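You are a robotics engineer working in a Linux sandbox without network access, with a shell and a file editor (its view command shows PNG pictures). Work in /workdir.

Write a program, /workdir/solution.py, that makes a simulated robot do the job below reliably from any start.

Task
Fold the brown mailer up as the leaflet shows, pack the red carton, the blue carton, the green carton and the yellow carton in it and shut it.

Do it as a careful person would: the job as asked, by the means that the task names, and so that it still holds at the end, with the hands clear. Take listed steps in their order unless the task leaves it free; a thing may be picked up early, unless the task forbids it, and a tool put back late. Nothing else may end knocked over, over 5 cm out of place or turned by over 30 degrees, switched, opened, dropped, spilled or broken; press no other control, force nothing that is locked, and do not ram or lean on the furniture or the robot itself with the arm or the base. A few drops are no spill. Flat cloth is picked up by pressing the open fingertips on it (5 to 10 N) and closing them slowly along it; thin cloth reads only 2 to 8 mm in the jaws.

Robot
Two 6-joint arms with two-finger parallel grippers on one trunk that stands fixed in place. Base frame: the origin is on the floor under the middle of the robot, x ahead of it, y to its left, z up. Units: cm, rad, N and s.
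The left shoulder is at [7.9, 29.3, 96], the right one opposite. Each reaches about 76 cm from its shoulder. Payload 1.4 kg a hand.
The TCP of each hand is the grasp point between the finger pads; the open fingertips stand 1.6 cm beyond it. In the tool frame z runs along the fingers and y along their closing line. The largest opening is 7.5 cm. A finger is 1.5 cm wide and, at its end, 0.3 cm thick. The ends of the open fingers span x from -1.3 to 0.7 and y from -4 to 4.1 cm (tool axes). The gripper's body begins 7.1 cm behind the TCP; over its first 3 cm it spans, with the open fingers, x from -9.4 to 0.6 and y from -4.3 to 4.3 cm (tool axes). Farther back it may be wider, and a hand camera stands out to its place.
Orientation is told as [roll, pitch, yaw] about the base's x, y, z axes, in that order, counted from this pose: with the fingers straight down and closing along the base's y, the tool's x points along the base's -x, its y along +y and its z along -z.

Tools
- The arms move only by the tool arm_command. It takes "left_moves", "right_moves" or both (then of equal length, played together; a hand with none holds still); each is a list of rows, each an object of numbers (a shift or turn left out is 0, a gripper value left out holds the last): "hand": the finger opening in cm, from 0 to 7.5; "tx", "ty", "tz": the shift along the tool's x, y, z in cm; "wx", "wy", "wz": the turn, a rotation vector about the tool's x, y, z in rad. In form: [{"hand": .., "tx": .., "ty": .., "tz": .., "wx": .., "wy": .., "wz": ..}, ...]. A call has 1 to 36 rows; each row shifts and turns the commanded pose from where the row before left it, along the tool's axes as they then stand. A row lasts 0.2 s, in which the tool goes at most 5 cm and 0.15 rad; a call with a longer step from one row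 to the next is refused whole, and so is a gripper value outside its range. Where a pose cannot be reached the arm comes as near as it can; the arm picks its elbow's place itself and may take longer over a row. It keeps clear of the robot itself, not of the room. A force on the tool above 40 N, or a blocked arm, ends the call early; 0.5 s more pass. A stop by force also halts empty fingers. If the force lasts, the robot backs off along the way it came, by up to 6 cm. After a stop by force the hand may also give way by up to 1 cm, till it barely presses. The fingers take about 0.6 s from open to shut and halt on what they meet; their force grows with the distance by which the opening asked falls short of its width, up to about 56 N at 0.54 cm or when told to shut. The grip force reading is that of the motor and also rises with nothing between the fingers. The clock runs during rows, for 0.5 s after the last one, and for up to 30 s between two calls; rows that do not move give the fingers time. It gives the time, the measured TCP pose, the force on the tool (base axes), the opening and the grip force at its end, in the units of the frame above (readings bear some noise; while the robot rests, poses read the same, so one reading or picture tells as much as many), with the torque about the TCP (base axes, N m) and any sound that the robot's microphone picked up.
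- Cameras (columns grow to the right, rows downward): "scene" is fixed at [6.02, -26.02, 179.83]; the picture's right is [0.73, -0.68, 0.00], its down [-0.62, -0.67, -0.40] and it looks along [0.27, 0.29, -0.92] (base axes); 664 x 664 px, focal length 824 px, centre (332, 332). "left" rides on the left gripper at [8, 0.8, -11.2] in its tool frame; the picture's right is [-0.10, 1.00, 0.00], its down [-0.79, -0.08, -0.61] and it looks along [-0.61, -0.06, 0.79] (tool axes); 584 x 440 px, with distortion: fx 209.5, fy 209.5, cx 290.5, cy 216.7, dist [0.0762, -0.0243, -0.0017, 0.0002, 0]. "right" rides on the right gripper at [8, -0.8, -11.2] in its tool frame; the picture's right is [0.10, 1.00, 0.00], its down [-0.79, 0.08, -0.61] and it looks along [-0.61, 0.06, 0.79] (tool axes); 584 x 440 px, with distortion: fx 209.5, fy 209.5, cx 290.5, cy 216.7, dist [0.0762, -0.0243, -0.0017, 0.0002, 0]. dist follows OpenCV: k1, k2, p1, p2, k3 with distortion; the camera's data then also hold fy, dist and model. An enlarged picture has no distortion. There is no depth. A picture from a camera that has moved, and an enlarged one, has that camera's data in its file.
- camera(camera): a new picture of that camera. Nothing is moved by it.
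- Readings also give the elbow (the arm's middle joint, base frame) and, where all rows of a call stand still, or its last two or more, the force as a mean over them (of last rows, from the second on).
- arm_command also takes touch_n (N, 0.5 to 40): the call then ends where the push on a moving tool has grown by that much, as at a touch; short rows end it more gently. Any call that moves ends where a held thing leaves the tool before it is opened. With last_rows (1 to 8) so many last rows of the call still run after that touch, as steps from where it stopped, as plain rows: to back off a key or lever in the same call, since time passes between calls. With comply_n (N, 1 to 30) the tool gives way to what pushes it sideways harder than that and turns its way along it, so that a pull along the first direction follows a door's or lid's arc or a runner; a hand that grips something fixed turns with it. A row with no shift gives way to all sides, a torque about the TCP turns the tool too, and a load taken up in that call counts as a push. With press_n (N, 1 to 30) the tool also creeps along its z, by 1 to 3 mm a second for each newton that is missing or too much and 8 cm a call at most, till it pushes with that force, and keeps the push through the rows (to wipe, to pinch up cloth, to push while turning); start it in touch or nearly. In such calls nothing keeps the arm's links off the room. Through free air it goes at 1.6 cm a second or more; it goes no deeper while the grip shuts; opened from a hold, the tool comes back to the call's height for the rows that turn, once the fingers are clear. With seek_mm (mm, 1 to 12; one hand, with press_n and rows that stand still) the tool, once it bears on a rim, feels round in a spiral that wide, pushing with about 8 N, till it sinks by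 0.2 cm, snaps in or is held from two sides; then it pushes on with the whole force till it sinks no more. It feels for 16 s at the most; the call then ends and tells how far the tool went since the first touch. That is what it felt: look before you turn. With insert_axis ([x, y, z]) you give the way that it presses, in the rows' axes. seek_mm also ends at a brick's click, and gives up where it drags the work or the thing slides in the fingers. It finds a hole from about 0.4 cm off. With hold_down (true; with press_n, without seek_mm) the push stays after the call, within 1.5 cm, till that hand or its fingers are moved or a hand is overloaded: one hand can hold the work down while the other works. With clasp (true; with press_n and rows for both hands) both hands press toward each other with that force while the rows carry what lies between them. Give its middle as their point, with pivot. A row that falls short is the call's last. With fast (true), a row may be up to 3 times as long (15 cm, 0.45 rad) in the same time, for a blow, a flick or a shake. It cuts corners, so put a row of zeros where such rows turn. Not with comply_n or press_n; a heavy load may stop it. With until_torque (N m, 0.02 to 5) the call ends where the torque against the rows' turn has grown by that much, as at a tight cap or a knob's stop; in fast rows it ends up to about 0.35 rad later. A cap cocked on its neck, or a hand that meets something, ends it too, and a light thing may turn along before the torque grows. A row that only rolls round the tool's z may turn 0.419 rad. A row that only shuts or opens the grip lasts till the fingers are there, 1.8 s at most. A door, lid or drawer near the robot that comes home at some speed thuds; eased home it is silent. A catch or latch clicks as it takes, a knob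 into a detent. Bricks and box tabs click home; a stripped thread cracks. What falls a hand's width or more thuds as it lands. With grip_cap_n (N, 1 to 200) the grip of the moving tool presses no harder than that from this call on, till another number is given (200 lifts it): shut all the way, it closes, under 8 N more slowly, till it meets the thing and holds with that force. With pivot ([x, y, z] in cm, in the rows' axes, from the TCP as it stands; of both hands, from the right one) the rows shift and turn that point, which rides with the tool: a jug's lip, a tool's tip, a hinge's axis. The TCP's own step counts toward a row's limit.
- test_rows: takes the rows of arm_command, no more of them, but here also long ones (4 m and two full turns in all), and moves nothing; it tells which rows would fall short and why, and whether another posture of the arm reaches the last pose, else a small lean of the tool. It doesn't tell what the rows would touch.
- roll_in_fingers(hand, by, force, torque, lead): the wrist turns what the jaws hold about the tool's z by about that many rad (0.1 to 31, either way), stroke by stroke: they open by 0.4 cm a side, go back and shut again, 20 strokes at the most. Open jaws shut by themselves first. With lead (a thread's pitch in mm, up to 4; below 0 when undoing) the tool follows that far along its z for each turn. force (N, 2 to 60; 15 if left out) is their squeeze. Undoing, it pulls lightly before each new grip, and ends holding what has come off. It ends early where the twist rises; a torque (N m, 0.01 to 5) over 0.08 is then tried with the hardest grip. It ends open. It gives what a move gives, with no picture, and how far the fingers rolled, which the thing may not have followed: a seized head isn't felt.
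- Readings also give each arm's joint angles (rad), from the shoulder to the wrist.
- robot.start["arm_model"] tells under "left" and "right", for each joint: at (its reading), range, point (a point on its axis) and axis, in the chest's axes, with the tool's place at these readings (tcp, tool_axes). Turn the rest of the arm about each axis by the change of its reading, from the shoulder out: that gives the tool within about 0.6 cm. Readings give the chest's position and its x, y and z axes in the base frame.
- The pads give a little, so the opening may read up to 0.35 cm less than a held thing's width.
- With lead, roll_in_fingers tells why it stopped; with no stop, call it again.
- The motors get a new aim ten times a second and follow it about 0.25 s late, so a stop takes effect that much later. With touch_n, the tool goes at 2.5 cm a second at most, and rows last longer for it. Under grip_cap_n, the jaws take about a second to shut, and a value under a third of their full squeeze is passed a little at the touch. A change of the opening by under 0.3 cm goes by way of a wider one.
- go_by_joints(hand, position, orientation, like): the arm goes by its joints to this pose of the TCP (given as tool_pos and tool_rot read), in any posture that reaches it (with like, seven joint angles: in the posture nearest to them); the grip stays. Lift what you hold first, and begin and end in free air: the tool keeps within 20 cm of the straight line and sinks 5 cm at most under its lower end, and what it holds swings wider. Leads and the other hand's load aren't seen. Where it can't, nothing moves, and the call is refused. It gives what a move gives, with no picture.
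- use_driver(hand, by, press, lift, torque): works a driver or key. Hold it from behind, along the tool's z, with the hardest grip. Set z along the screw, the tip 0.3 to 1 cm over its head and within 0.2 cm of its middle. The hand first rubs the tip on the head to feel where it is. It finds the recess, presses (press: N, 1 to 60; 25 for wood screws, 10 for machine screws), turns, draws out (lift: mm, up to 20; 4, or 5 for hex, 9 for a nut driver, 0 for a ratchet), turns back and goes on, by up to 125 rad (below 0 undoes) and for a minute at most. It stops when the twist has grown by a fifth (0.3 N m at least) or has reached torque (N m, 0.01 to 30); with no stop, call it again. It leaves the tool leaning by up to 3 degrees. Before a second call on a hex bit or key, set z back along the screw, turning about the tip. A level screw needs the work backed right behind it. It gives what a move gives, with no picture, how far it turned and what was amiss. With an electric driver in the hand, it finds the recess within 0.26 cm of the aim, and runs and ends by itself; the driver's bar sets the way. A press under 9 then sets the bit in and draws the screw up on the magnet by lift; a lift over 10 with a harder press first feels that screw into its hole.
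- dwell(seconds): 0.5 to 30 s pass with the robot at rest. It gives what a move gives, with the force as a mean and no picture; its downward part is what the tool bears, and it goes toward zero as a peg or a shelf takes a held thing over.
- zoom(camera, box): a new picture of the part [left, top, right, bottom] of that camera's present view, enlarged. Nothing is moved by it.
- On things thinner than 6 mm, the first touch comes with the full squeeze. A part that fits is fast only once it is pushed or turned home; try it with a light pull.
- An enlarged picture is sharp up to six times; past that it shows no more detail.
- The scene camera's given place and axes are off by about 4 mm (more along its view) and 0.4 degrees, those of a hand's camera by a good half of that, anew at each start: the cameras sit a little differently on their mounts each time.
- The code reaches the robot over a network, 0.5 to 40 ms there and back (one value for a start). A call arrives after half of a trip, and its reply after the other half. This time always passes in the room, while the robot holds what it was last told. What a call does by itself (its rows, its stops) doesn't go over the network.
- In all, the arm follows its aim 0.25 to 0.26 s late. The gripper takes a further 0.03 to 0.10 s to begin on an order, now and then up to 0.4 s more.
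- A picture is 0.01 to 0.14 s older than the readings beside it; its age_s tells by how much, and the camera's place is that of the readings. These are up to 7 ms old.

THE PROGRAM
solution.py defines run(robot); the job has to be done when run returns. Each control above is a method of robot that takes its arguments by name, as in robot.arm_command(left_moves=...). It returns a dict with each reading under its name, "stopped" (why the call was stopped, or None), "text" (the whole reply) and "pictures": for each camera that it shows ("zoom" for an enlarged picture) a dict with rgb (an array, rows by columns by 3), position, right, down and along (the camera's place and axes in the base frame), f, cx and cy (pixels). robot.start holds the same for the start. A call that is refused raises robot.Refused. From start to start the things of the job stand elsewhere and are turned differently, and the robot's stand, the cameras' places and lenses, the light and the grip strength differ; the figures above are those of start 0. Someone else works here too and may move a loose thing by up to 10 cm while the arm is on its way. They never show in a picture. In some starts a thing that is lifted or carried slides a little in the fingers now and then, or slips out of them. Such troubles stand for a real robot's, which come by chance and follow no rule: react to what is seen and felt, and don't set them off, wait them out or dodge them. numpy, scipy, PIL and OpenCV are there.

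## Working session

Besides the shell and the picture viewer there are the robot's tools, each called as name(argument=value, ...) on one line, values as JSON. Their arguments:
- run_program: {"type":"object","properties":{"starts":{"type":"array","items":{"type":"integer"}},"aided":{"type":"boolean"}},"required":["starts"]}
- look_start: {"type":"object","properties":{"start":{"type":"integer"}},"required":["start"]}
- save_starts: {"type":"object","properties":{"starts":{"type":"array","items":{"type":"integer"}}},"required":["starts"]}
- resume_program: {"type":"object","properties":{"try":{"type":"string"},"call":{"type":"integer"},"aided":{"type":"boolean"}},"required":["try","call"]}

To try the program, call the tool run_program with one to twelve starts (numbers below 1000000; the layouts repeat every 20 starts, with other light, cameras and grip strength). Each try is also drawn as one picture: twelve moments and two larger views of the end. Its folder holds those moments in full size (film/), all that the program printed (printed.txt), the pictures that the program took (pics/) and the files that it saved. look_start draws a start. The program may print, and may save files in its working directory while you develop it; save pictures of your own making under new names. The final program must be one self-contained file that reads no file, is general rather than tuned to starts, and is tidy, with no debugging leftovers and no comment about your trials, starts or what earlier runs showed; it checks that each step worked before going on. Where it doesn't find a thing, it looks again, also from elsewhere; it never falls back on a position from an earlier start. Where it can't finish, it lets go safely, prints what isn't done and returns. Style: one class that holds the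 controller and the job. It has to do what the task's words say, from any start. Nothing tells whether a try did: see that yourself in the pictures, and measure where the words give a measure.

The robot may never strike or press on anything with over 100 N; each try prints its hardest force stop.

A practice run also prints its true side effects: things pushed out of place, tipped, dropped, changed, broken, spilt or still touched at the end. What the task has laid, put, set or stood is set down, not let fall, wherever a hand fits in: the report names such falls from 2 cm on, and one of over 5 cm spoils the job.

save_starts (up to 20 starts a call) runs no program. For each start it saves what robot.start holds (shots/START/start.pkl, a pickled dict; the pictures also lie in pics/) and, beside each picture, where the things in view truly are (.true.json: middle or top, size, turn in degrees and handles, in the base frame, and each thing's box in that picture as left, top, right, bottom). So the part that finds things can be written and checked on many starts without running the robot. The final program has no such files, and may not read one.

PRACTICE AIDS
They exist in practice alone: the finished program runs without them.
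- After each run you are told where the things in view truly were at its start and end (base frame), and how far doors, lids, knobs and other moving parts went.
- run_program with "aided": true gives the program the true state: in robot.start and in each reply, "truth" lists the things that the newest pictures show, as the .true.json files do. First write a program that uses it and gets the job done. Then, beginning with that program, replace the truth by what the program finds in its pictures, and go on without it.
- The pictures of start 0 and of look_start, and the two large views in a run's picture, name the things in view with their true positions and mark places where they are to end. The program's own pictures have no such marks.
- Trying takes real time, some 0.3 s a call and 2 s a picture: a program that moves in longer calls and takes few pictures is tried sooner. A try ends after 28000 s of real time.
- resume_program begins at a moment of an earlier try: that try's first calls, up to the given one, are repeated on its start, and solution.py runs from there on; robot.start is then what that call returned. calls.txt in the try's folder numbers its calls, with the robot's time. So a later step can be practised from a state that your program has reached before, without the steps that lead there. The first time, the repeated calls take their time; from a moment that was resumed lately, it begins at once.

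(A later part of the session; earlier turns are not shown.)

```bash
cd /workdir && cat src/c_see.py src/z_dev.py
```

```text
    # ------------------------------------------------------------------ seeing

    def solids(self):
        """The corners of the robot's convex parts."""
        parts = [corners(vec(5, y, 82.9), vec(11.8, 6, 3)) for y in range(-36, 37, 12)]
        for s in SIDES:
            p, R = self.hand_pose(s)
            parts += [p + part @ R.T for part in hand_parts(self.width(s))]
            _, shoulder, elbow, wrist, hand, _ = forward(self.arm[s], self.read_joints(s))[2]
            parts += [np.r_[corners(a, 3.6), corners(b, 3.6)]
                      for a, b in ((shoulder, elbow), (elbow + 5 * Z, wrist), (wrist, hand))]
        return parts

    def camera(self, eye):
        """A camera as it really stands, and its axes as the robot gives them."""
        if eye == SCENE:
            return self.scene, self.given_scene.R
        arm = self.arm[eye]
        return mounted(arm.lens, *self.hand_pose(eye), arm.fit), self.read_pose(eye)[1] @ arm.lens.R

    def view(self, eye, points=None):
        """Takes a picture: the whole one, or an enlarged one of the part that holds some points."""
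        camera, given = self.camera(eye)
        if points is None:
            picture = self.robot.camera(camera=NAME[eye])['pictures'][NAME[eye]]
        else:
            pixels = project(camera, points)
            low = np.clip(pixels.min(0), 0, camera.size - 80)
            box = np.r_[low, np.clip(pixels.max(0), low + 80, camera.size)].astype(int).tolist()
            picture = self.robot.zoom(camera=NAME[eye], box=box)['pictures']['zoom']
        taken = camera_of(picture)
        return view_of(picture, self.grey[eye], taken._replace(p=camera.p, R=camera.R @ given.T @ taken.R), self.solids())

    def state(self):
        return np.r_[self.box, list(self.fold.values())]

    def eyes(self):
        """The scene camera and those of the hands that are not at work."""
        return [SCENE] + [s for s in SIDES if not self.arm[s].way_out]

    def mailer_views(self, margin):
        origins, axes = shape_of(self.state())
        points = origins[EDGES.panel] + np.einsum('nij,nj->ni', axes[EDGES.panel], EDGES.point)
        return [self.view(eye, np.vstack([corners(point, vec(margin, margin, 1)) for point in points[::8]]))
                for eye in self.eyes()]

    def is_latched(self, hinge):
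        return hinge[1] in self.latched and hinge[0] != 'wing'

    def slack(self):
        """How far the mailer's x, y, yaw and hinges are likely to have moved since the last look."""
        def play(hinge):
            if self.is_latched(hinge):
                return 0.3
            return 3 if abs(self.fold[hinge]) > 3 or hinge == 'lid' else 0.7
        return np.r_[1.5, 1.5, 5, list(map(play, HINGES))]

    def look(self, *hinges):
        """Finds how the mailer lies and is folded.  The named hinges may be far from where they are thought to be."""
        def adopt(*fits):
            _, matched, state = max(fits, key=lambda fit: fit[0])
            self.box, self.fold = state[:3], dict(zip(HINGES, state[3:]))
            return matched
        expected, slack = self.state(), self.slack()
        hinges = [hinge for hinge in hinges if not self.is_latched(hinge)]
        if adopt(fit_mailer(self.mailer_views(3), expected, slack, hinges)) > 0.72:
            return
        loose = [hinge for hinge, play in zip(HINGES, slack[3:]) if play > 1 or hinge in hinges]
        for spot in (None, vec(-4, 27, 22), vec(4, 20, 30)):
            for s in self.eyes()[1:] if spot is not None else ():
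                self.go(s, Way(spot))
            views = self.mailer_views(14)
            adopt(*[fit_mailer(views, start, slack, hinges) for start in (expected, search_pose(views, expected, 12, 40))])
            views = self.mailer_views(3)
            if adopt(*[fit_mailer(views, self.state(), slack, scan) for scan in (hinges, loose)]) > 0.55:
                return
        raise InterruptedError('the mailer cannot be made out')

    def park(self, s, x=26, y=44, z=23):
        """Takes a hand out to its side of the robot."""
        self.go(s, self.to_box(s, vec(x, s * y, TABLE + z))._replace(grip=7.5))

    def find_blank(self, camera_slack=(0, 0)):
        """Finds the flat blank; with some slack, also corrects the scene camera's place by it."""
        flat = np.zeros(len(HINGES))
        for spot in ((26, 44, 23), (16, 52, 30), (36, 40, 30), (30, 30, 34)):
            for s in SIDES:
                self.park(s, *spot)
            view = self.view(SCENE, corners(vec(41, 0, TABLE), vec(32, 40, 0)))
            state = search_pose([view], np.r_[34, 0, 0, flat], 24, 50)
            state, (view,), ((matched, seen),) = fit_edges(
                [view], state, np.r_[30, 30, 90, flat], camera_slack, (2, 1.4, 1, 0.6, 0.4, 0.4))
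            if matched > max(0.8 * seen, 70):
                self.box, self.scene = state[:3], view.camera
                self.grey[SCENE] *= table_colour(view, state)
                self.note_table()
                return self.find_leaflet(view)
        raise RuntimeError('the mailer was not found')

    def note_table(self):
        """Notes the area in which the blank and the cartons lie."""
        origin, axes = frame(self.box)
        points = np.vstack([origin + EDGES.point @ axes.T, *map(block_points, self.cartons.values())])[:, :2]
        self.table = np.array([points.min(0), points.max(0)])

    def find_leaflet(self, view):
        """Finds the leaflet: its foot, where the table beyond the blank turns white, and its two ends."""
        x, y = np.meshgrid(self.table[1, 0] + np.arange(-1, 16, 0.25), self.box[1] + np.arange(-15, 16))
        light = sample(view, view.light, np.dstack([x, y, np.full_like(x, TABLE)]))
        rise = np.median(np.nan_to_num(light[:, 4:] - light[:, :-4]), axis=0)
        foot = x[0, np.argmax(rise > 0.2) + 3]
        y, z = np.meshgrid(self.box[1] + np.arange(-15, 15, 0.5), np.arange(1, 12))

        def brightness(offset):
            return sample(view, view.light, np.dstack([foot + 0.5 + z / 4, y + offset, TABLE + z]))
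        ends = [brightness(s * (LEAFLET / 2 - 0.7)) - brightness(s * (LEAFLET / 2 + 0.7)) for s in SIDES]
        self.leaflet = vec(foot, y[0, np.nansum(np.clip(ends, -0.3, 0.3), (0, 1)).argmax()])

    def viewpoint(self, s, target, distance, *angles):
        """The waypoint from which a hand's camera looks past the fingers at a point."""
        mirror = vec(1, s, 1)
        R = mirror[:, None] * stance(*angles) * mirror
        return self.to_box(s, target - R @ (distance * vec(-0.25, 0, 0.97) + self.arm[s].lens.p), R)._replace(grip=7.5)

    def calibrate(self, s):
        """Learns where a hand really is from pictures of the flat blank, taken in many postures."""
        arm, sightings = self.arm[s], []
        target = self.to_base(s, Way(vec(5, 1, 0))).p
        for distance, *angles in POSTURES:
            way = self.viewpoint(s, target, distance, *angles)
            way = next((raised for raised in (way._replace(p=way.p + up * Z) for up in range(0, 13, 2))
                        if raised.p[2] > 8 and self.room(s, raised, None) > 3.5), None)
            if way is None or self.strain(s, way) > 25:
                continue
            self.go(s, way, wait=0.4)
            _, (view,), ((matched, seen),) = fit_edges(
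                [self.view(s)], self.state(), 0 * self.state(), (2, 6), (4, 3, 2, 1.4, 1, 0.6, 0.4, 0.4))
            if matched > max(0.85 * seen, 70):
                sightings.append((self.read_joints(s), view.camera))
                arm.fit = fit_arm(arm, sightings)
                self.grey[s] *= table_colour(view, self.state()) ** (1 / len(sightings))
        self.go(s, Way(self.aim(s).p + 6 * Z))
        return len(sightings) >= 9

    def survey(self):
        """Finds the blank, calibrates both hands on it, and finds the cartons."""
        self.find_blank((0.5, 0.5))
        for s in SIDES:
            for _ in range(3):
                before, enough = self.box, self.calibrate(s)
                self.find_blank()
                if enough and np.abs(self.box - before).max() < 0.4:
                    break
                self.arm[s].fit[:] = 0
            else:
                raise RuntimeError(f'the {NAME[s]} hand could not be calibrated')
        self.find_cartons()
        self.note_table()
        self.lead = self.lead_hand()
        self.choose_work_place()

    def carton_area(self):
        return self.table + vec(-1, 1)[:, None] * vec(10, 20)

    def find_cartons(self, colours=COLOURS):
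        """Finds cartons with the scene camera; the hands look from several places for those that are hidden."""
        def is_clear(misfit, carton):
            return misfit < 0.15 or misfit < 0.5 and self.is_packed(carton)
        area = self.carton_area()
        best = {colour: self.see_carton(SCENE, colour, self.cartons.get(colour)) for colour in colours}
        for spot, eye in [(None, SCENE), *product((None, vec(0, 3, 0), vec(10, 16, 0), vec(-2, 16, 0)), SIDES)]:
            missing = [colour for colour in colours if not is_clear(*best[colour])]
            if not missing:
                break
            if spot is not None:
                target = vec(max(self.box[0], 35), self.box[1], TABLE) + spot * vec(1, eye, 1)
                self.approach(eye, self.viewpoint(eye, target, 40, -60, 15, 15))
            elif eye != SCENE:
                self.withdraw(eye)
            wide = self.view(eye, corners(vec(*area.mean(0), TABLE), vec(*np.ptp(area, axis=0) / 2, 0)))
            for colour in missing:
                found = self.see_carton(eye, colour, fit_carton(wide, colour, area)[1])
                best[colour] = min(best[colour], found, key=lambda pair: pair[0])
            if spot is not None:
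                self.withdraw(eye)
        for colour, (misfit, carton) in best.items():
            if misfit > 0.7:
                raise RuntimeError(f'the {colour} carton was not found')
            self.cartons[colour] = carton

    def see_carton(self, eye, colour, guess):
        """Takes a close look at where a carton should be.  Gives the misfit and the block that is seen."""
        if guess is None:
            return np.inf, None
        view = self.view(eye, corners(frame(guess.pose)[0] + Z, vec(6, 6, 2)))
        return fit_carton(view, colour, self.carton_area())



# ======================================================================== DEV
import pickle, sys, base64, traceback, os
np.set_printoptions(suppress=True, linewidth=250, precision=2)
TN = {'front wall': 'front', 'back wall': 'back', 'lid': 'lid', 'tuck flap': 'tuck'}
SH = {'base': 'tip', 'front': 'F', 'back': 'B', 'lid': 'Lid', 'tuck': 'T'}
for s_ in SIDES:
    for a_, b_, c_ in (('front ear', 'front ear', 'fe'), ('back ear', 'back ear', 'be'), ('outer wall', 'outer', 'o'), ('wall top', 'top', 't'), ('inner wall', 'inner', 'i'), ('lid wing', 'wing', 'w')):
        TN[NAME[s_] + ' ' + a_] = (b_, s_); SH[b_, s_] = NAME[s_][0].upper() + c_
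fm = lambda v, d=1: ','.join('%.*f' % (d, x + 0) for x in v)
class Tap:
    def __init__(t, r, job): t.r = r; t.job = job; t.start = r.start; t.Refused = r.Refused; t.n = 0
    def __getattr__(t, k):
        def f(**kw):
            t.n += 1; out = getattr(t.r, k)(**kw); t.job.absorb(out); t.job.keep(k, kw, out); return out
        return f
class Dev(MailerJob):
    def __init__(s, robot):
        s.log = open('log.txt', 'w'); s.T = dict(fold=dict.fromkeys(HINGES, 0.), cartons={}); s.shown = dict(s.T['fold']); s.recs = []; s.stand_in = type(robot).__name__ == 'Sim'
        tap = Tap(robot, s)
        if STATE:
            d = pickle.loads(base64.b64decode(STATE)); tap.n = d.pop('n'); s.__dict__.update(thaw(d)); s.robot = tap
            for a in s.arm.values(): vars(a).setdefault('adrift', False)
        else: MailerJob.__init__(s, tap)
        s.absorb(robot.start)
    def say(s, *a): print(*a, file=s.log, flush=True)
    def absorb(s, out):
        s.fresh = set()
        for t in out.get('truth', []):
            if t['name'] == 'brown mailer': s.T['box'] = vec(*t['centre'][:2], (t['yaw'] + 180) % 180 - 90); s.T['z'] = t['centre'][2] - 74; s.T['tilt'] = s.T['fold']['base'] = t['tilt']; s.fresh.add('box')
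            elif 'now' in t: s.T['fold'][TN[t['name'][13:]]] = t['now']; s.fresh.add(TN[t['name'][13:]]); s.T.setdefault('when', {})[TN[t['name'][13:]]] = s.robot.n
            elif t['name'].endswith('carton'): s.T['cartons'][t['name'][:-7]] = t
    def keep(s, k, kw, out):
        if k in ('zoom', 'camera') and out.get('pictures') and SAVE:
            pic = dict(list(out['pictures'].values())[0]); pic['rgb'] = cv2.imencode('.png', pic['rgb'])[1]
            os.makedirs('rec', exist_ok=True); pickle.dump(dict(n=s.robot.n, k=k, kw=kw, pic=pic, truth=out.get('truth'), T=s.T, state=s.frozen()), open('rec/%04d.pkl' % s.robot.n, 'wb'))
    def tr(s, full=False):
        if 'box' not in s.T: return ''
        o = 'box %s/%.0f' % (fm(s.T['box']), s.T['tilt'])
        for k, a in list(s.T['fold'].items())[1:]:
            if abs(a - s.shown[k]) > 2 or (full and abs(a) > 1.5): o += ' %s=%.0f' % (SH[k], a); s.shown[k] = a
        return o
    def caller(s):
        f = sys._getframe(2)
        while f.f_code.co_name in ('go', 'move', 'settle'): f = f.f_back
        return f.f_code.co_name
    def move(s, ways, **kw):
        h = list(ways)[0]
        if s.caller() in SPLIT and len(ways) == 1 and len(ways[h]) > 1:
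            for w in ways[h][:-1]: s.move({h: [w]}, **dict(kw, wait=0)); PICS and s.view(SCENE, corners(frame(s.box)[0] + 10 * Z, vec(9, 14, 12)))
            return s.move({h: ways[h][-1:]}, **kw)
        try: MailerJob.move(s, ways, **kw)
        finally:
            h = list(ways)[0]; L = s.reading; a = s.aim(h).p; F = s.to_box(h, frame(s.box)[0] + L[NAME[h] + '_contact_force']).p; st = s.solve(h, *s.arm[h].aim[:2], s.arm[h].q)[1]
            s.say('%d %.0f %s %s @%s e%s F%s w%.2f' % (s.robot.n, L['t'], s.caller(), NAME[h][0], fm(a), fm(s.tip(h) - a), fm(F, 0), s.width(h)), 'STRAIN%d' % st if st > 4 else '', s.tr())
            if s.stand_in and s.caller() in SNAP: s.robot.r.snap(s.caller())
    def play(s, rows, options):
        out = MailerJob.play(s, rows, options); x = [l for l in s.reading['text'].split('\n') if 'heard' in l or 'HIT' in l]
        s.absorb(s.reading)
        if out[0] or x: s.say('  !!', (out[0] or '').replace("(the readings are from after the stop)", "")[:150], *x)
        return out
    def frozen(s):
        return freeze({k: v for k, v in s.__dict__.items() if k not in ('log', 'recs', 'robot', 'stand_in', 'steps')} | dict(n=s.robot.n, reading={k: v for k, v in s.reading.items() if k != 'pictures'}))
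    def mark(s, name):
        pickle.dump(s.frozen(), open('state_%s.pkl' % name, 'wb')); s.say('== MARK', name, 'call', s.robot.n, 't', s.reading['t'], s.tr(True))
        if s.stand_in: s.robot.r.dump(name)
    def until(s, what, *a, **k):
        s.say('--', what); MailerJob.until(s, what, *a, **k)
    def blind(s): return s.stand_in and not RENDER
    def true_cartons(s):
        return {c: Block(vec(*t['centre'][:2], t['yaw']), CARTON) for c, t in s.T['cartons'].items()}
    def survey(s):
        if not s.blind(): return MailerJob.survey(s)
        s.box = s.T['box']; s.cartons = s.true_cartons(); o, A = frame(s.box)
        P = np.vstack([o + p.outline @ A.T for p in PANELS.values()] + [block_points(c) for c in s.cartons.values()])[:, :2]; s.table = np.array([P.min(0), P.max(0)]); s.leaflet = vec(s.box[0] + 31, s.box[1]); s.lead = s.lead_hand(); s.choose_work_place()
    def look(s, *hinges):
        s.asked = hinges; s.looks = getattr(s, 'looks', 0) + 1
        if s.blind(): s.robot.zoom()
        elif TRUTH: s.mailer_views(3)
        else:
            n0 = s.robot.n; pri = dict(s.fold)
            try: MailerJob.look(s, *hinges)
            except InterruptedError:
                if not GUARD: s.say('  GUARD LOST', n0 + 1); raise
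                s.say('  GUARD lost')
            if s.robot.n - n0 > 3: s.say('  WIDE look', n0 + 1, s.robot.n - n0)
        if TRUTH or s.blind(): s.box = s.T['box'] + NOISE * np.random.randn(3) * [.1, .1, .5]; s.fold.update(s.T['fold']); s.say('  look', s.tr(), *['[%s=%.0f%s]' % (SH[h], s.fold[h], '' if s.robot.n - s.T.get('when', {}).get(h, 0) < 4 else '?') for h in hinges])
        else:
            new = lambda h: h == 'base' or s.T.get('when', {}).get(h, 0) > n0
            s.say('  look', n0 + 1, fm(s.box), *['[%s=%.0f]' % (SH[h], s.fold[h]) for h in hinges], *(['| err', fm(s.box - s.T['box'])] + ['%s%+.0f%s' % (SH[h], s.fold[h] - a, '' if new(h) else '?') for h, a in s.T['fold'].items() if abs(s.fold[h] - a) > (2 if h in hinges else 5) and (new(h) or h in hinges)] if 'box' in s.T else []))
            if 'box' in s.T:
                bad = [h for h, a in s.T['fold'].items() if new(h) and abs(s.fold[h] - a) > (25 if h[0] in ('top', 'inner') else 12)]
                far = np.abs((s.box - s.T['box']) * [1, 1, .25]).max() > .8
                if bad or far: s.say('  GUARD', n0 + 1, 'pose' * bool(far), *['%s %.0f>%.0f(%.0f)' % (SH[h], pri[h], s.fold[h], s.T['fold'][h]) for h in bad])
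                if far and GUARD: s.box = s.T['box']
                if GUARD: s.fold.update({h: s.T['fold'][h] for h in s.T['fold'] if h in bad or (far and new(h))})
    def find_cartons(s, *a):
        if s.blind(): s.look(); s.cartons = s.true_cartons()
        else: MailerJob.find_cartons(s, *a)
        s.say('  cartons', *['%s %s/%.0f' % (c, fm(s.to_box(1, frame(b.pose)[0]).p[:2]), (b.pose[2] - s.box[2]) % 180) for c, b in s.cartons.items()])
    def see_carton(s, eye, colour, guess):
        if s.blind(): return 0, s.true_cartons()[colour]
        m, b = MailerJob.see_carton(s, eye, colour, guess)
        if b: s.say('  see', NAME[eye], '%.2f' % m, s.cerr(colour, b), '' if b.size[2] == 2 else 'TIPPED')
        return m, b
    def cerr(s, c, b):
        if c not in s.T['cartons']: return c + ' ?'
        e = b.pose - s.true_cartons()[c].pose; e[2] = (e[2] + 90) % 180 - 90; return c + ' ' + fm(e)
    def find_blank(s, *a):
        MailerJob.find_blank(s, *a); s.say('  blank', fm(s.box, 2), s.tr(), 'leaflet', s.leaflet)
        if 'box' in s.T and not s.arm[1].fit.any():
            (a, A), (b, B) = frame(s.box), frame(s.T['box']); s.scene = s.scene._replace(p=b + B @ A.T @ (s.scene.p - a), R=B @ A.T @ s.scene.R); s.box = s.T['box']
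    def calibrate(s, h):
        global fit_arm; keep = fit_arm; got = []
        def spy(arm, sg): got[:] = sg; return keep(arm, sg)
        fit_arm = spy
        try: ok = MailerJob.calibrate(s, h)
        finally: fit_arm = keep
        arm = s.arm[h]; E = []
        for q, seen in got:
            p, R = true_pose(arm, q, arm.fit); c = mounted(arm.lens, p, R, arm.fit); W = seen.R @ c.R.T; E.append(np.r_[seen.p + W @ (p - c.p) - p, np.degrees(rotation_vector(W))])
        s.say('  CAL', NAME[h], len(got), 'rms', fm(np.std(E, 0), 2), 'fit', fm(arm.fit, 1)); return ok
    def view(s, eye, points=None):
        f = sys._getframe(1); who = []
        while f.f_back: who.append(f.f_code.co_name); f = f.f_back
        s.why = dict(eye=eye, who=who, hinges=getattr(s, 'asked', ())); return MailerJob.view(s, eye, points)
def freeze(x):
    if isinstance(x, SimpleNamespace): return ('__ns', freeze(vars(x)))
    if hasattr(x, '_fields'): return ('__nt', type(x).__name__, [freeze(v) for v in x])
    if isinstance(x, dict): return {k: freeze(v) for k, v in x.items()}
    return [freeze(v) for v in x] if isinstance(x, list) else x
def thaw(x):
    if isinstance(x, tuple) and len(x) and isinstance(x[0], str):
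        if x[0] == '__ns': return SimpleNamespace(**thaw(x[1]))
        if x[0] == '__nt': return globals()[x[1]](*thaw(x[2]))
    if isinstance(x, dict): return {k: thaw(v) for k, v in x.items()}
    return [thaw(v) for v in x] if isinstance(x, list) else x
GUARD = False; ANCHOR = False; SPLIT = (); PICS = False; RENDER = False; STATE = None; TRUTH = True; SAVE = True; NOISE = 0; SNAP = (); FIRST = 0; LAST = 9; EXTRA = None
def run(robot):
    j = Dev(robot); globals()['print'] = lambda *a, **k: __import__('builtins').print(*a, **(k or dict(file=j.log, flush=True)))
    try:
        if ANCHOR: [j.anchor(h) for h in SIDES if not j.arm[h].holds]
        steps = [(name, lambda k=k, step=step: (step(), j.mark(k + 1))) for k, (name, step) in list(enumerate(j.steps()))[FIRST:LAST]]
        j.steps = lambda: steps; j.run()
        if EXTRA: EXTRA(j)
    except Exception:
        j.say('FAILED', ''.join(traceback.format_exc().splitlines(True)[-1 if sys.exc_info()[0] is RuntimeError else -8:]))
    j.say('END', j.tr(True))
```

```bash
cd /workdir && cat src/b_ctrl.py && sed -n '/^def carton_mask\|^def fit_carton/,$p' src/a_see.py | head -80; grep -n "^def " src/a_see.py
```

```text
class MailerJob:
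    """The controller of the two arms and the job they do.

    A step that meets trouble raises InterruptedError and is tried again; one that
    cannot be done raises RuntimeError, which ends the job.
    """

    def __init__(self, robot):
        self.robot = robot
        self.reading = robot.start
        self.arm = {s: self.make_arm(s) for s in SIDES}
        for s in SIDES:
            self.accept_pose(s)
        self.scene = self.given_scene = camera_of(robot.start['pictures']['scene'])
        self.grey = {eye: grey_of(robot.start['pictures'][NAME[eye]]) for eye in NAME}
        self.box = np.zeros(3)                  # x, y and yaw of the mailer
        self.work = np.zeros(3)                 # where it is folded and packed
        self.fold = dict.fromkeys(HINGES, 0.0)  # its hinges' angles
        self.locking = None                     # the side whose tab was last worked at
        self.latched = set()                    # sides whose tab has clicked home
        self.cartons = {}                       # colour: where that carton was last seen
        self.table = None                       # corners of the area known to be table
        self.leaflet = None                     # x and y of the middle of its foot
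        self.lead = LEFT                        # the hand that first lifts the blank

    # ------------------------------------------------------------------ controller

    def make_arm(self, s):
        """An arm's model and state.  `fit` holds its calibration."""
        model = self.reading['arm_model'][NAME[s]]
        chest = np.array(self.reading['chest position'])
        tool = Rotation.from_matrix(np.transpose(model['tool_axes'])).as_matrix()
        lens = camera_of(self.reading['pictures'][NAME[s]])
        p, R = self.read_pose(s)
        return SimpleNamespace(
            home_q=np.array(model['at'])[JOINTS], limits=np.array(model['range'])[JOINTS],
            points=np.array(model['point'])[JOINTS] + chest, axes=unit(np.array(model['axis'])[JOINTS]),
            home_p=chest + model['tcp'] + TIP * tool[:, 2], home_R=tool, fit=np.zeros(24),
            lens=lens._replace(p=R.T @ (lens.p - p), R=R.T @ lens.R),
            aim=Way(grip=min(self.width(s), 7.5), force=np.zeros(3)), holds=None, way_out=[], trail=[], adrift=False)

    def read_pose(self, s):
        R = Rotation.from_euler('xyz', self.reading[NAME[s] + '_tool_rot']).as_matrix() @ DOWN
        return self.reading[NAME[s] + '_tool_pos'] + TIP * R[:, 2], R

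    def read_joints(self, s):
        guess = np.array(self.reading[NAME[s] + '_joint angles'])[JOINTS]
        return inverse(self.arm[s], *self.read_pose(s), guess, margin=-1)[0]

    def width(self, s):
        return self.reading[NAME[s] + '_gripper_width']

    def load(self, s, q, force):
        """The joint torques with which a fingertip exerts a force."""
        tip, _, points, axes = forward(self.arm[s], q)
        return np.cross(axes, tip - points) @ force / 100

    def hand_pose(self, s):
        """Where a hand really is, in the base frame."""
        arm, q = self.arm[s], self.read_joints(s)
        return true_pose(arm, q - FLEX * self.load(s, q, arm.aim.force), arm.fit)

    def accept_pose(self, s):
        """Takes the pose that a hand has as the one it was sent to."""
        arm = self.arm[s]
        arm.aim = Way(*self.hand_pose(s), arm.aim.grip, np.zeros(3))
        arm.q, arm.sent, arm.lead = self.read_joints(s), Way(*self.read_pose(s)), np.zeros(6)

    def to_base(self, s, way):
        """A waypoint in a hand's mirrored box frame, given in the base frame."""
        origin, axes = frame(self.box)
        mirror = vec(1, s, 1)
        p, R, force = (None if part is None else axes * mirror @ part for part in (way.p, way.R, way.force))
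        return Way(None if p is None else origin + p, None if R is None else R * mirror, way.grip, force)

    def to_box(self, s, p, R=DOWN):
        """A pose in the base frame, given as a waypoint in a hand's mirrored box frame."""
        origin, axes = frame(self.box)
        mirror = vec(1, s, 1)
        return Way((p - origin) @ axes * mirror, (axes * mirror).T @ R * mirror)

    def tip(self, s):
        return self.to_box(s, *self.hand_pose(s)).p

    def aim(self, s):
        return self.to_box(s, *self.arm[s].aim[:2])

    def solve(self, s, p, R, q):
        """True joint angles for a pose in the base frame, and the degrees by which it is missed."""
        tilt, shift = stand_error(self.arm[s].fit)
        return inverse(self.arm[s], tilt.T @ (p - shift), tilt.T @ R, q)

    def strain(self, s, way):
        """By how many degrees a hand's axes must give way for it to reach a waypoint."""
        return self.solve(s, *self.to_base(s, way)[:2], vec(0.3, 0.5, 1.6, 0.8, 1.57, 0))[1]

    def plan(self, s, ways, step):
        """Commanded tip, axes and opening, row by row, that take a hand through waypoints."""
        arm, commands = self.arm[s], []
        for way in ways:
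            old = arm.aim
            new = arm.aim = off_beam(Way(*(a if b is None else b for a, b in zip(old, self.to_base(s, way)))))
            swing = rotation_vector(new.R @ old.R.T)
            count = int(np.ceil(max(1, np.linalg.norm(new.p - old.p) / step,
                                    np.linalg.norm(swing) / (0.125 * min(1, step)),
                                    np.linalg.norm(new.force - old.force) / 4)))
            notches = int(abs(new.grip - old.grip) / 0.32)      # the jaws make no smaller steps
            if not notches:
                arm.aim = new._replace(grip=old.grip)
            for part in np.arange(1, count + 1) / count:
                grip = old.grip + (new.grip - old.grip) * np.ceil(part * notches) / max(notches, 1)
                arm.trail.append(between(old, new._replace(grip=grip), part))
                q = self.solve(s, *arm.trail[-1][:2], arm.q)[0]
                arm.lead = np.clip(arm.lead + 3 * (q - arm.q), -FRICTION / STIFFNESS, FRICTION / STIFFNESS)
                arm.q = q
                push = self.load(s, q, old.force + part * (new.force - old.force)) * (1 / STIFFNESS + FLEX)
                order = q - joint_error(arm, q, arm.fit) + arm.lead + push
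                order = np.clip(order, arm.limits[:, 0] + 0.02, arm.limits[:, 1] - 0.02)
                commands.append(Way(*forward(arm, order)[:2], round(float(np.clip(grip, 0, 7.5)), 2)))
        return commands

    def rows(self, s, commands):
        """The rows of arm_command for a list of commands, each with its place in that list."""
        arm, rows = self.arm[s], []
        for index, (p, R, grip, _) in enumerate(commands):
            old_p, old_R, old_grip, _ = arm.sent
            shift = p - TIP * R[:, 2] - (old_p - TIP * old_R[:, 2])
            swing = rotation_vector(old_R.T @ R)
            count = int(np.ceil(max(1, np.linalg.norm(shift) / 4.95, np.linalg.norm(swing) / 0.148)))
            for k in range(count):
                values = np.r_[shift @ old_R @ rotation(swing * k / count), swing] / count
                row = dict(zip(('tx', 'ty', 'tz', 'wx', 'wy', 'wz'), values.tolist()))
                rows.append((index, row if grip == old_grip else dict(row, hand=grip)))
            arm.sent = Way(p, R, grip)
        return rows

    def move(self, ways, step=4.0, wait=0.0, carrying=False, **options):
        """Takes each hand in `ways` through its waypoints at `step` cm a row, then waits."""
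        def are_within(distance):
            return all(np.linalg.norm(self.tip(s) - self.aim(s).p) < distance for s in ways)
        trodden = {s: len(self.arm[s].trail) for s in ways}
        commands = {s: self.plan(s, ways[s], step) for s in ways}
        count = max(map(len, commands.values())) + round(wait / 0.2)
        commands = {s: (found + found[-1:] * count)[:count] for s, found in commands.items()}
        done = 0
        for _ in range(9):
            rows = {s: self.rows(s, found[done:]) for s, found in commands.items()}
            trouble, row = self.play({s: [row for _, row in found] for s, found in rows.items()}, options)
            if not trouble:
                if are_within(3.3):
                    return
                trouble, done = 'something is in the way of the hand', count
                break
            done += min(found[min(row, len(found) - 1)][0] for found in rows.values())
            short = re.search(r'out of reach.*short by ([\d.]+) cm', trouble)
            for s in ways:
                asked, reached = commands[s][done], Way(*self.read_pose(s))
                part = float(short[1]) / np.linalg.norm(asked.p - reached.p) if short else 1
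                self.arm[s].sent = between(asked, reached, min(part, 1))
            if short and are_within(1):
                return
            if short and done + 1 < count:
                done += 1
            elif 'left the tool' not in trouble or carrying:
                break
        for s in ways:
            del self.arm[s].trail[trodden[s] + done:]
        if done < count:
            for s in SIDES:
                self.accept_pose(s)
        raise InterruptedError(trouble)

    def play(self, rows, options):
        """Sends rows to the robot.  Gives why it stopped, if it did, and in which row."""
        count = max(map(len, rows.values()))
        for first in range(0, count, 36):
            last = min(first + 36, count)
            moves = {NAME[s] + '_moves': (found + [{'tx': 0.0}] * count)[first:last] for s, found in rows.items()}
            self.reading = self.robot.arm_command(**moves, **options)
            text = self.reading['text']
            if self.locking and 'click' in text:
                self.latched.add(self.locking)
            short = re.search(r'out of reach.*', text)
            trouble = self.reading['stopped'] or (short and short.group())
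            if trouble:
                for arm in self.arm.values():
                    arm.adrift = True
                row = re.search(r'row (\d+)', trouble)
                return trouble, (first + int(row.group(1)) if row else last) - 1
        return None, count

    def go(self, s, *ways, **options):
        self.move({s: ways}, **options)

    def settle(self, s, way, **options):
        """Goes to a waypoint in free air; gives the force that makes up for what it is missed by."""
        trim = np.zeros(3)
        for _ in range(3):
            self.go(s, way._replace(force=trim), **options)
            miss = (way.p - self.tip(s)) * vec(1, 1, 0)
            if np.linalg.norm(miss) < 0.12:
                break
            trim = np.clip(trim + 1.8 * miss, -1.5, 1.5)
        return trim

    def approach(self, s, *ways):
        """Goes through free air to the work, and notes the way to come back by."""
        self.arm[s].way_out = [Way(way.p, way.R) for way in reversed(ways)]
        self.go(s, *ways)

    def lookout(self, s):
        """The waypoint from which an idle hand watches the mailer."""
        p = vec(max(self.box[0], 31), self.box[1] + 24 * s, TABLE + 14)
        return self.to_box(s, p, stance(inward=30 * s))._replace(grip=7.5)

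    def leaving_order(self):
        """Both hands: the one that is farther in first, unless it holds the mailer."""
        return sorted(SIDES, key=lambda s: (self.arm[s].holds not in (None, *COLOURS), self.tip(s)[1]))

    def withdraw(self, s):
        """Lets go of whatever a hand holds or presses, and takes it back to its lookout."""
        arm = self.arm[s]
        if arm.aim.force.any():
            self.go(s, Way(force=0 * Z))
        if arm.holds in ('front', 'lid', 'ear'):
            self.go(s, Way(grip=4.0), wait=0.4)
        ways, arm.holds, arm.way_out = arm.way_out, None, []
        if ways:
            self.go(s, ways[0], step=1.5)
        if ways or np.linalg.norm(self.aim(s).p - self.lookout(s).p) > 3:
            self.go(s, *ways[1:], self.lookout(s), grip_cap_n=200)
        arm.trail = []
        if arm.adrift:
            self.anchor(s)

    def anchor(self, s):
        """Commands a free hand's pose absolutely.  Rows are relative, and a stop leaves their origin in doubt."""
        p, R, _, _ = self.arm[s].sent
        self.reading = self.robot.go_by_joints(
            hand=NAME[s], position=(p - TIP * R[:, 2]).tolist(), like=self.reading[NAME[s] + '_joint angles'],
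            orientation=Rotation.from_matrix(R @ DOWN).as_euler('xyz').tolist())
        self.arm[s].adrift = False

    def escape(self, s):
        """After trouble: takes a hand back the way it came, or else straight up.  A carton is put back where it was."""
        arm, here = self.arm[s], self.tip(s)
        back = [self.to_box(s, p, R)._replace(grip=grip) for p, R, grip, _ in arm.trail[::-1]]
        while back[1:] and np.linalg.norm(back[1].p - here) < np.linalg.norm(back[0].p - here) + 0.01:
            del back[0]
        loaded = arm.holds in COLOURS and self.width(s) > 1.5
        unload = [way for way in back if loaded and way.grip]
        for attempt in range(4):
            if attempt or arm.holds in COLOURS and not loaded:
                p, R, _, _ = self.aim(s)
                clear = p - 2 * R[:, 2] + max(3, 9 - p[2]) * Z
                over = Way(unload[0].p + 8 * Z, unload[0].R) if unload else Way(vec(clear[0], max(clear[1], 20), clear[2]))
                arm.way_out = [Way(clear), over, *[Way(way.p) for way in unload[:1]], *unload]
            elif back and (loaded or not arm.holds):
                arm.way_out = back
            try:
                return self.withdraw(s)
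            except InterruptedError as trouble:
                print(f'freeing the {NAME[s]} hand: {trouble}')
        raise RuntimeError(f'the {NAME[s]} hand is stuck')


def fit_carton(view, colour, area):
    """The block on the table that best explains a patch of a carton's colour, after its misfit in cm."""
    def misfit(pose, size, extent):
        return (project(camera, block_points(Block(pose, size))) @ ways).max(0) - extent - 0.07
    camera, fits, spots = view.camera, [(np.inf, None)], patch_of(view, colour)[1]
    spots = spots[((spots > area[0]) & (spots < area[1])).all(1)]
    if len(spots) < 25:
        return fits[0]
    spots = spots[::len(spots) // 300 + 1]
    centre = spots[(np.linalg.norm(spots - spots[:, None], axis=2) < 4).sum(1).argmax()]
    ways = np.array([(cos(a), sin(a)) for a in range(0, 360, 10)]).T * depth(camera, vec(*centre, TABLE)) / camera.f[0]
    for paler in (1, 1.7, 2.8):                 # glare bleaches the glossy print
        pixels, spots = patch_of(view, colour, paler)
        for _ in range(3):
            near = np.linalg.norm(spots - centre, axis=1) < 6.5
            centre = spots[near].mean(0)
        extent = (pixels[near] @ ways).max(0)
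        for order, doubt in (((0, 1, 2), 1), ((0, 2, 1), 2.5), ((1, 2, 0), 3.5)):
            known = CARTON[list(order)], extent
            start = min((vec(*centre, yaw) for yaw in range(0, 180, 15)), key=lambda pose: misfit(pose, *known).std())
            fit = least_squares(misfit, start, args=known, loss='soft_l1', f_scale=0.08, x_scale=(1, 1, 20))
            fits.append((np.abs(fit.fun).mean() * doubt, Block(fit.x, known[0])))
    return min(fits, key=lambda pair: pair[0])


8:def camera_of(picture):
15:def mounted(lens, p, R, fit):
20:def fit_arm(arm, sightings):
37:def depth(camera, points):
41:def project(camera, points):
51:def grey_of(picture):
58:def view_of(picture, grey, camera, solids):
73:def sample(view, image, points):
79:def in_sight(view, points):
83:def first_hit(eye, points, shape):
93:def contours(view, shape):
114:def table_colour(view, state):
122:def find_edges(view, points, normals, silhouette, radius):
136:def fit_edges(views, state, slack, camera_slack, radii):
176:def search_pose(views, state, reach, swing):
192:def agreement(views, state, radius=0.5):
204:def search_hinges(views, state, hinges, choices, radius=0.5):
213:def fit_mailer(views, state, slack, hinges):
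236:def patch_of(view, colour, paler=1.0):
249:def fit_carton(view, colour, area):
```

```bash
cd /workdir && grep -n "see \|not where\|pick\|cartons " runs/077_start31/log.txt | sed -n 1,70p | cut -c1-170
```

```text
44:  see scene 0.01 red 0.0,-0.0,0.5 
45:  see scene 0.03 blue 0.1,0.0,-0.1 
46:  see scene 0.31 green 0.3,0.1,3.6 
47:  see scene 0.02 yellow 0.0,0.1,0.7 
49:  see left 0.01 green -0.2,0.2,-0.4 
50:  cartons red 13.3,19.2/95 blue -12.2,-19.9/144 green 21.7,15.7/36 yellow 11.5,-16.7/1
317:  see scene 0.02 red 0.0,-0.0,0.5 
318:  see scene 0.20 blue 0.2,-0.1,1.7 
319:  see scene 0.21 green 0.1,-0.0,0.8 
320:  see scene 0.02 yellow -0.0,0.1,0.5 
321:  see scene 0.02 blue 0.1,0.0,0.3 
322:  see scene 0.26 green 0.2,0.0,1.1 
323:  see left 0.02 green -0.3,0.2,-0.4 
324:  cartons red 12.4,19.5/109 blue -3.5,-21.9/158 green 21.4,18.1/50 yellow 22.3,-14.0/27
326:  see right 0.02 blue 0.2,-0.3,-0.1 
327:378 568 pick r @-3.4,22.2,0.8 e-0.3,0.2,-0.1 F0,-0,2 w5.77  box 39.6,3.1,0.0/0
328:379 571 pick r @-3.4,22.2,0.8 e-0.0,0.1,-0.1 F1,-1,1 w3.12  box 39.6,3.1,0.0/0
329:380 572 pick r @-3.4,22.2,3.8 e0.3,0.0,-0.2 F-1,-0,-3 w3.12  box 39.6,3.1,0.0/0
340:  see scene 0.03 blue 0.1,0.0,0.2 
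341:  cartons red 12.4,19.5/109 blue 2.4,-3.4/90 green 21.4,18.1/50 yellow 22.3,-14.0/27
343:  see left 0.04 red -0.1,0.2,-0.1 
344:396 596 pick l @12.3,19.7,0.8 e-0.2,0.1,-0.0 F0,-0,1 w5.82  box 39.6,3.1,0.0/0
345:397 598 pick l @12.3,19.7,0.8 e0.1,0.1,-0.2 F-4,0,0 w3.13  box 39.6,3.1,0.0/0
346:398 600 pick l @12.3,19.7,3.8 e0.0,0.1,-0.2 F1,-0,-3 w3.13  box 39.6,3.1,0.0/0
357:  see scene 0.02 red 0.2,0.1,0.1 
358:  cartons red 2.2,3.6/90 blue 2.2,-3.3/90 green 21.2,18.2/50 yellow 22.2,-13.9/27
360:  see left 0.08 green 2.0,0.6,2.7 
361:moving the green carton: the green carton is not where it was
365:  see scene 0.02 red 0.1,0.1,-0.1 
366:  see scene 0.03 blue 0.2,0.0,0.2 
367:  see scene 0.21 green 0.1,-0.0,0.8 
368:  see scene 0.02 yellow -0.0,0.1,0.6 
369:  see scene 0.26 green 0.2,0.0,1.1 
370:  see left 0.01 green -0.0,-0.0,-0.4 
371:  cartons red 2.1,3.6/90 blue 2.3,-3.3/90 green 21.4,18.0/50 yellow 22.2,-13.9/27
373:  see left 0.19 green 2.7,0.9,4.4 
374:moving the green carton: the green carton is not where it was
378:  see scene 0.02 red 0.1,0.1,-0.2 
379:  see scene 0.03 blue 0.2,0.0,0.3 
380:  see scene 0.26 green 0.2,0.0,1.2 
381:  see scene 0.02 yellow -0.0,0.1,0.5 
382:  see scene 0.26 green 0.2,-0.0,3.3 
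383:  see left 0.02 green -0.0,-0.0,-0.4 
384:  cartons red 2.1,3.6/90 blue 2.3,-3.3/91 green 21.4,18.0/50 yellow 22.2,-13.9/27
386:  see left 0.20 green 2.7,0.7,4.0 
387:moving the green carton: the green carton is not where it was
391:  see scene 0.02 red 0.2,0.1,0.2 
392:  see scene 0.03 blue 0.2,0.0,0.3 
393:  see scene 0.26 green 0.2,0.0,1.1 
394:  see scene 0.02 yellow -0.0,0.1,0.5 
395:  see scene 0.31 green 0.2,0.1,1.5 
396:  see left 0.02 green -0.1,-0.0,-0.5 
397:  cartons red 2.2,3.6/90 blue 2.3,-3.3/91 green 21.3,18.0/50 yellow 22.2,-13.9/27
399:  see left 0.06 green 2.0,0.6,3.2 
400:moving the green carton: the green carton is not where it was
404:  see scene 0.02 red 0.2,0.1,0.1 
405:  see scene 0.03 blue 0.2,0.0,0.3 
406:  see scene 0.22 green 0.1,-0.0,0.8 
407:  see scene 0.02 yellow -0.0,0.1,0.5 
408:  see scene 0.26 green 0.2,0.0,1.2 
409:  see left 0.02 green -0.3,0.1,-0.2 
410:  cartons red 2.2,3.6/90 blue 2.4,-3.3/91 green 21.2,18.1/50 yellow 22.2,-13.9/27
412:  see left 0.11 green 2.6,0.7,3.9 
413:moving the green carton: the green carton is not where it was
417:  see scene 0.02 red 0.1,0.1,0.1 
418:  see scene 0.03 blue 0.2,0.0,0.3 
419:  see scene 0.18 green 0.1,-0.1,0.7 
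420:  see scene 0.02 yellow -0.0,0.1,0.5 
421:  see scene 0.26 green 0.2,0.0,1.1 
422:  see left 0.02 green -0.2,0.1,-0.4 
```

```bash
cd /workdir && sed -n 359,361p runs/077_start31/log.txt | cut -c1-150; sed -n 372,373p runs/077_start31/log.txt | cut -c1-150; grep -n -B2 "not where" runs/077_start28/log.txt runs/077_start30/log.txt| cut -c1-170; sed -n 236,248p src/a_see.py; cat dev/pics.py; cat dev/off.py
```

```text
412 620 approach l @21.2,18.2,5.8 e0.2,-0.1,-0.1 F-6,2,1 w5.79  box 39.8,3.1,0.0/0
  see left 0.08 green 2.0,0.6,2.7 
moving the green carton: the green carton is not where it was
427 628 approach l @21.4,18.0,5.8 e0.4,-0.4,-0.1 F-5,1,0 w5.82  box 39.8,3.1,0.0/0
  see left 0.19 green 2.7,0.9,4.4 
runs/077_start28/log.txt-422-482 738 approach r @15.9,12.9,5.8 e-0.3,-0.2,0.3 F-3,2,1 w7.51  box 37.5,3.9,-1.0/0
runs/077_start28/log.txt-423-  see right 0.02 yellow -0.0,0.0,0.2 
runs/077_start28/log.txt:424:moving the yellow carton: the yellow carton is not where it was
--
runs/077_start28/log.txt-462-524 795 approach l @20.7,34.0,5.8 e-0.6,-0.1,-0.1 F-4,-0,2 w5.81  box 37.3,3.9,-2.0/0
runs/077_start28/log.txt-463-  see left 0.63 green 0.8,-0.3,88.6 
runs/077_start28/log.txt:464:moving the green carton: the green carton is not where it was
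--
runs/077_start28/log.txt-473-535 803 approach l @20.7,34.0,5.8 e-0.8,-0.2,-0.3 F-3,-1,1 w5.77  box 37.3,3.9,-2.0/0
runs/077_start28/log.txt-474-  see left 0.63 green 0.5,-0.4,-88.6 
runs/077_start28/log.txt:475:moving the green carton: the green carton is not where it was
--
runs/077_start30/log.txt-52-78 93 approach l @14.1,-17.2,5.8 e0.3,-0.7,0.0 F-4,2,1 w5.81  box 41.6,9.3,-25.0/0
runs/077_start30/log.txt-53-  see left 0.02 blue -0.3,0.2,-0.0 
runs/077_start30/log.txt:54:moving the blue carton: the blue carton is not where it was
--
runs/077_start30/log.txt-386-439 653 approach l @24.3,16.2,5.8 e0.3,-0.1,0.2 F-6,-0,0 w5.80  box 37.0,2.2,-2.0/0
runs/077_start30/log.txt-387-  see left 0.18 green 1.9,-1.4,-2.4 
runs/077_start30/log.txt:388:moving the green carton: the green carton is not where it was
def patch_of(view, colour, paler=1.0):
    """The pixels that have a carton's colour, with the paler ones that adjoin them, and the spots that they look at."""
    hue, saturation, value = view.hsv.transpose(2, 0, 1)
    middle, spread, least = HUES[colour]
    off = np.where(value * saturation > 14, np.abs((hue - middle + 180) % 360 - 180), 180)
    strong, weak = (cv2.medianBlur(((off < spread + 2 * (part - 1)) & (saturation > least / part)).astype('u1'), 3)
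                    for part in (1, paler))
    regions, camera = cv2.connectedComponents(weak)[1], view.camera
    pixels = np.argwhere(np.isin(regions, regions[strong > 0]))[:, ::-1]
    rays = np.c_[(pixels - camera.centre) / camera.f, np.ones(len(pixels))] @ camera.R.T
    return pixels, (camera.p + rays * (TABLE + 1.5 - camera.p[2]) / np.minimum(rays[:, 2:], -1e-3))[:, :2]


"pics.py SIZE run:start:call ..."
from rec import *
F=['/workdir/runs/%s/rec/%04d.pkl'%(a.split(':')[0].replace('_','_start'),int(a.split(':')[1])) for a in sys.argv[2:]]
sheet([cv2.imdecode(raw(f)['pic']['rgb'],1)[...,::-1] for f in F],2 if len(F)==4 else min(len(F),3),int(sys.argv[1]))
"offline: load(state path) gives a job without a robot"
import sys,pickle; sys.path.insert(0,'/workdir/src')
import build
G={}; exec(build.build([]),G); globals().update({k:v for k,v in G.items() if not k.startswith('__')})
def load(p):
    d=pickle.load(open(p,'rb')); d=d.get('state',d); d.pop('n',0); j=MailerJob.__new__(MailerJob); j.__dict__.update(thaw(d)); return j
LY={1:2.3,3:15,4:7.9,5:8.2,6:6.1,8:11.4,9:6.9,13:2.7}
def load74(n,k):
    j=load('/workdir/runs/074_start%d/state_%d.pkl'%(n,k)); j.leaflet=vec(j.leaflet,LY[n]); return j
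def stub(j,verbose=False):
    j.play=lambda rows,o:(None,0); j.tip=lambda s:j.aim(s).p; j.look=lambda *a:None; j.width=lambda s:0.25 if j.arm[s].holds not in COLOURS else 3; j.anchor=lambda s:None
    mv=j.move
    def move(ways,**k):
        mv(ways,**k); s=list(ways)[0]; f=sys._getframe(1)
        while f.f_code.co_name in('go','settle'): f=f.f_back
        if verbose and f.f_code.co_name!='withdraw': print(f.f_code.co_name,s,j.aim(s).p.round(1),round(j.arm[s].aim.grip,1),round(j.solve(s,*j.arm[s].aim[:2],j.arm[s].q)[1]))
    j.move=move; return j
```

```bash
cd /workdir/dev && python3 pics.py 500 077_31:413 077_31:428 077_28:525 077_30:440
```

```text
(no output)
```

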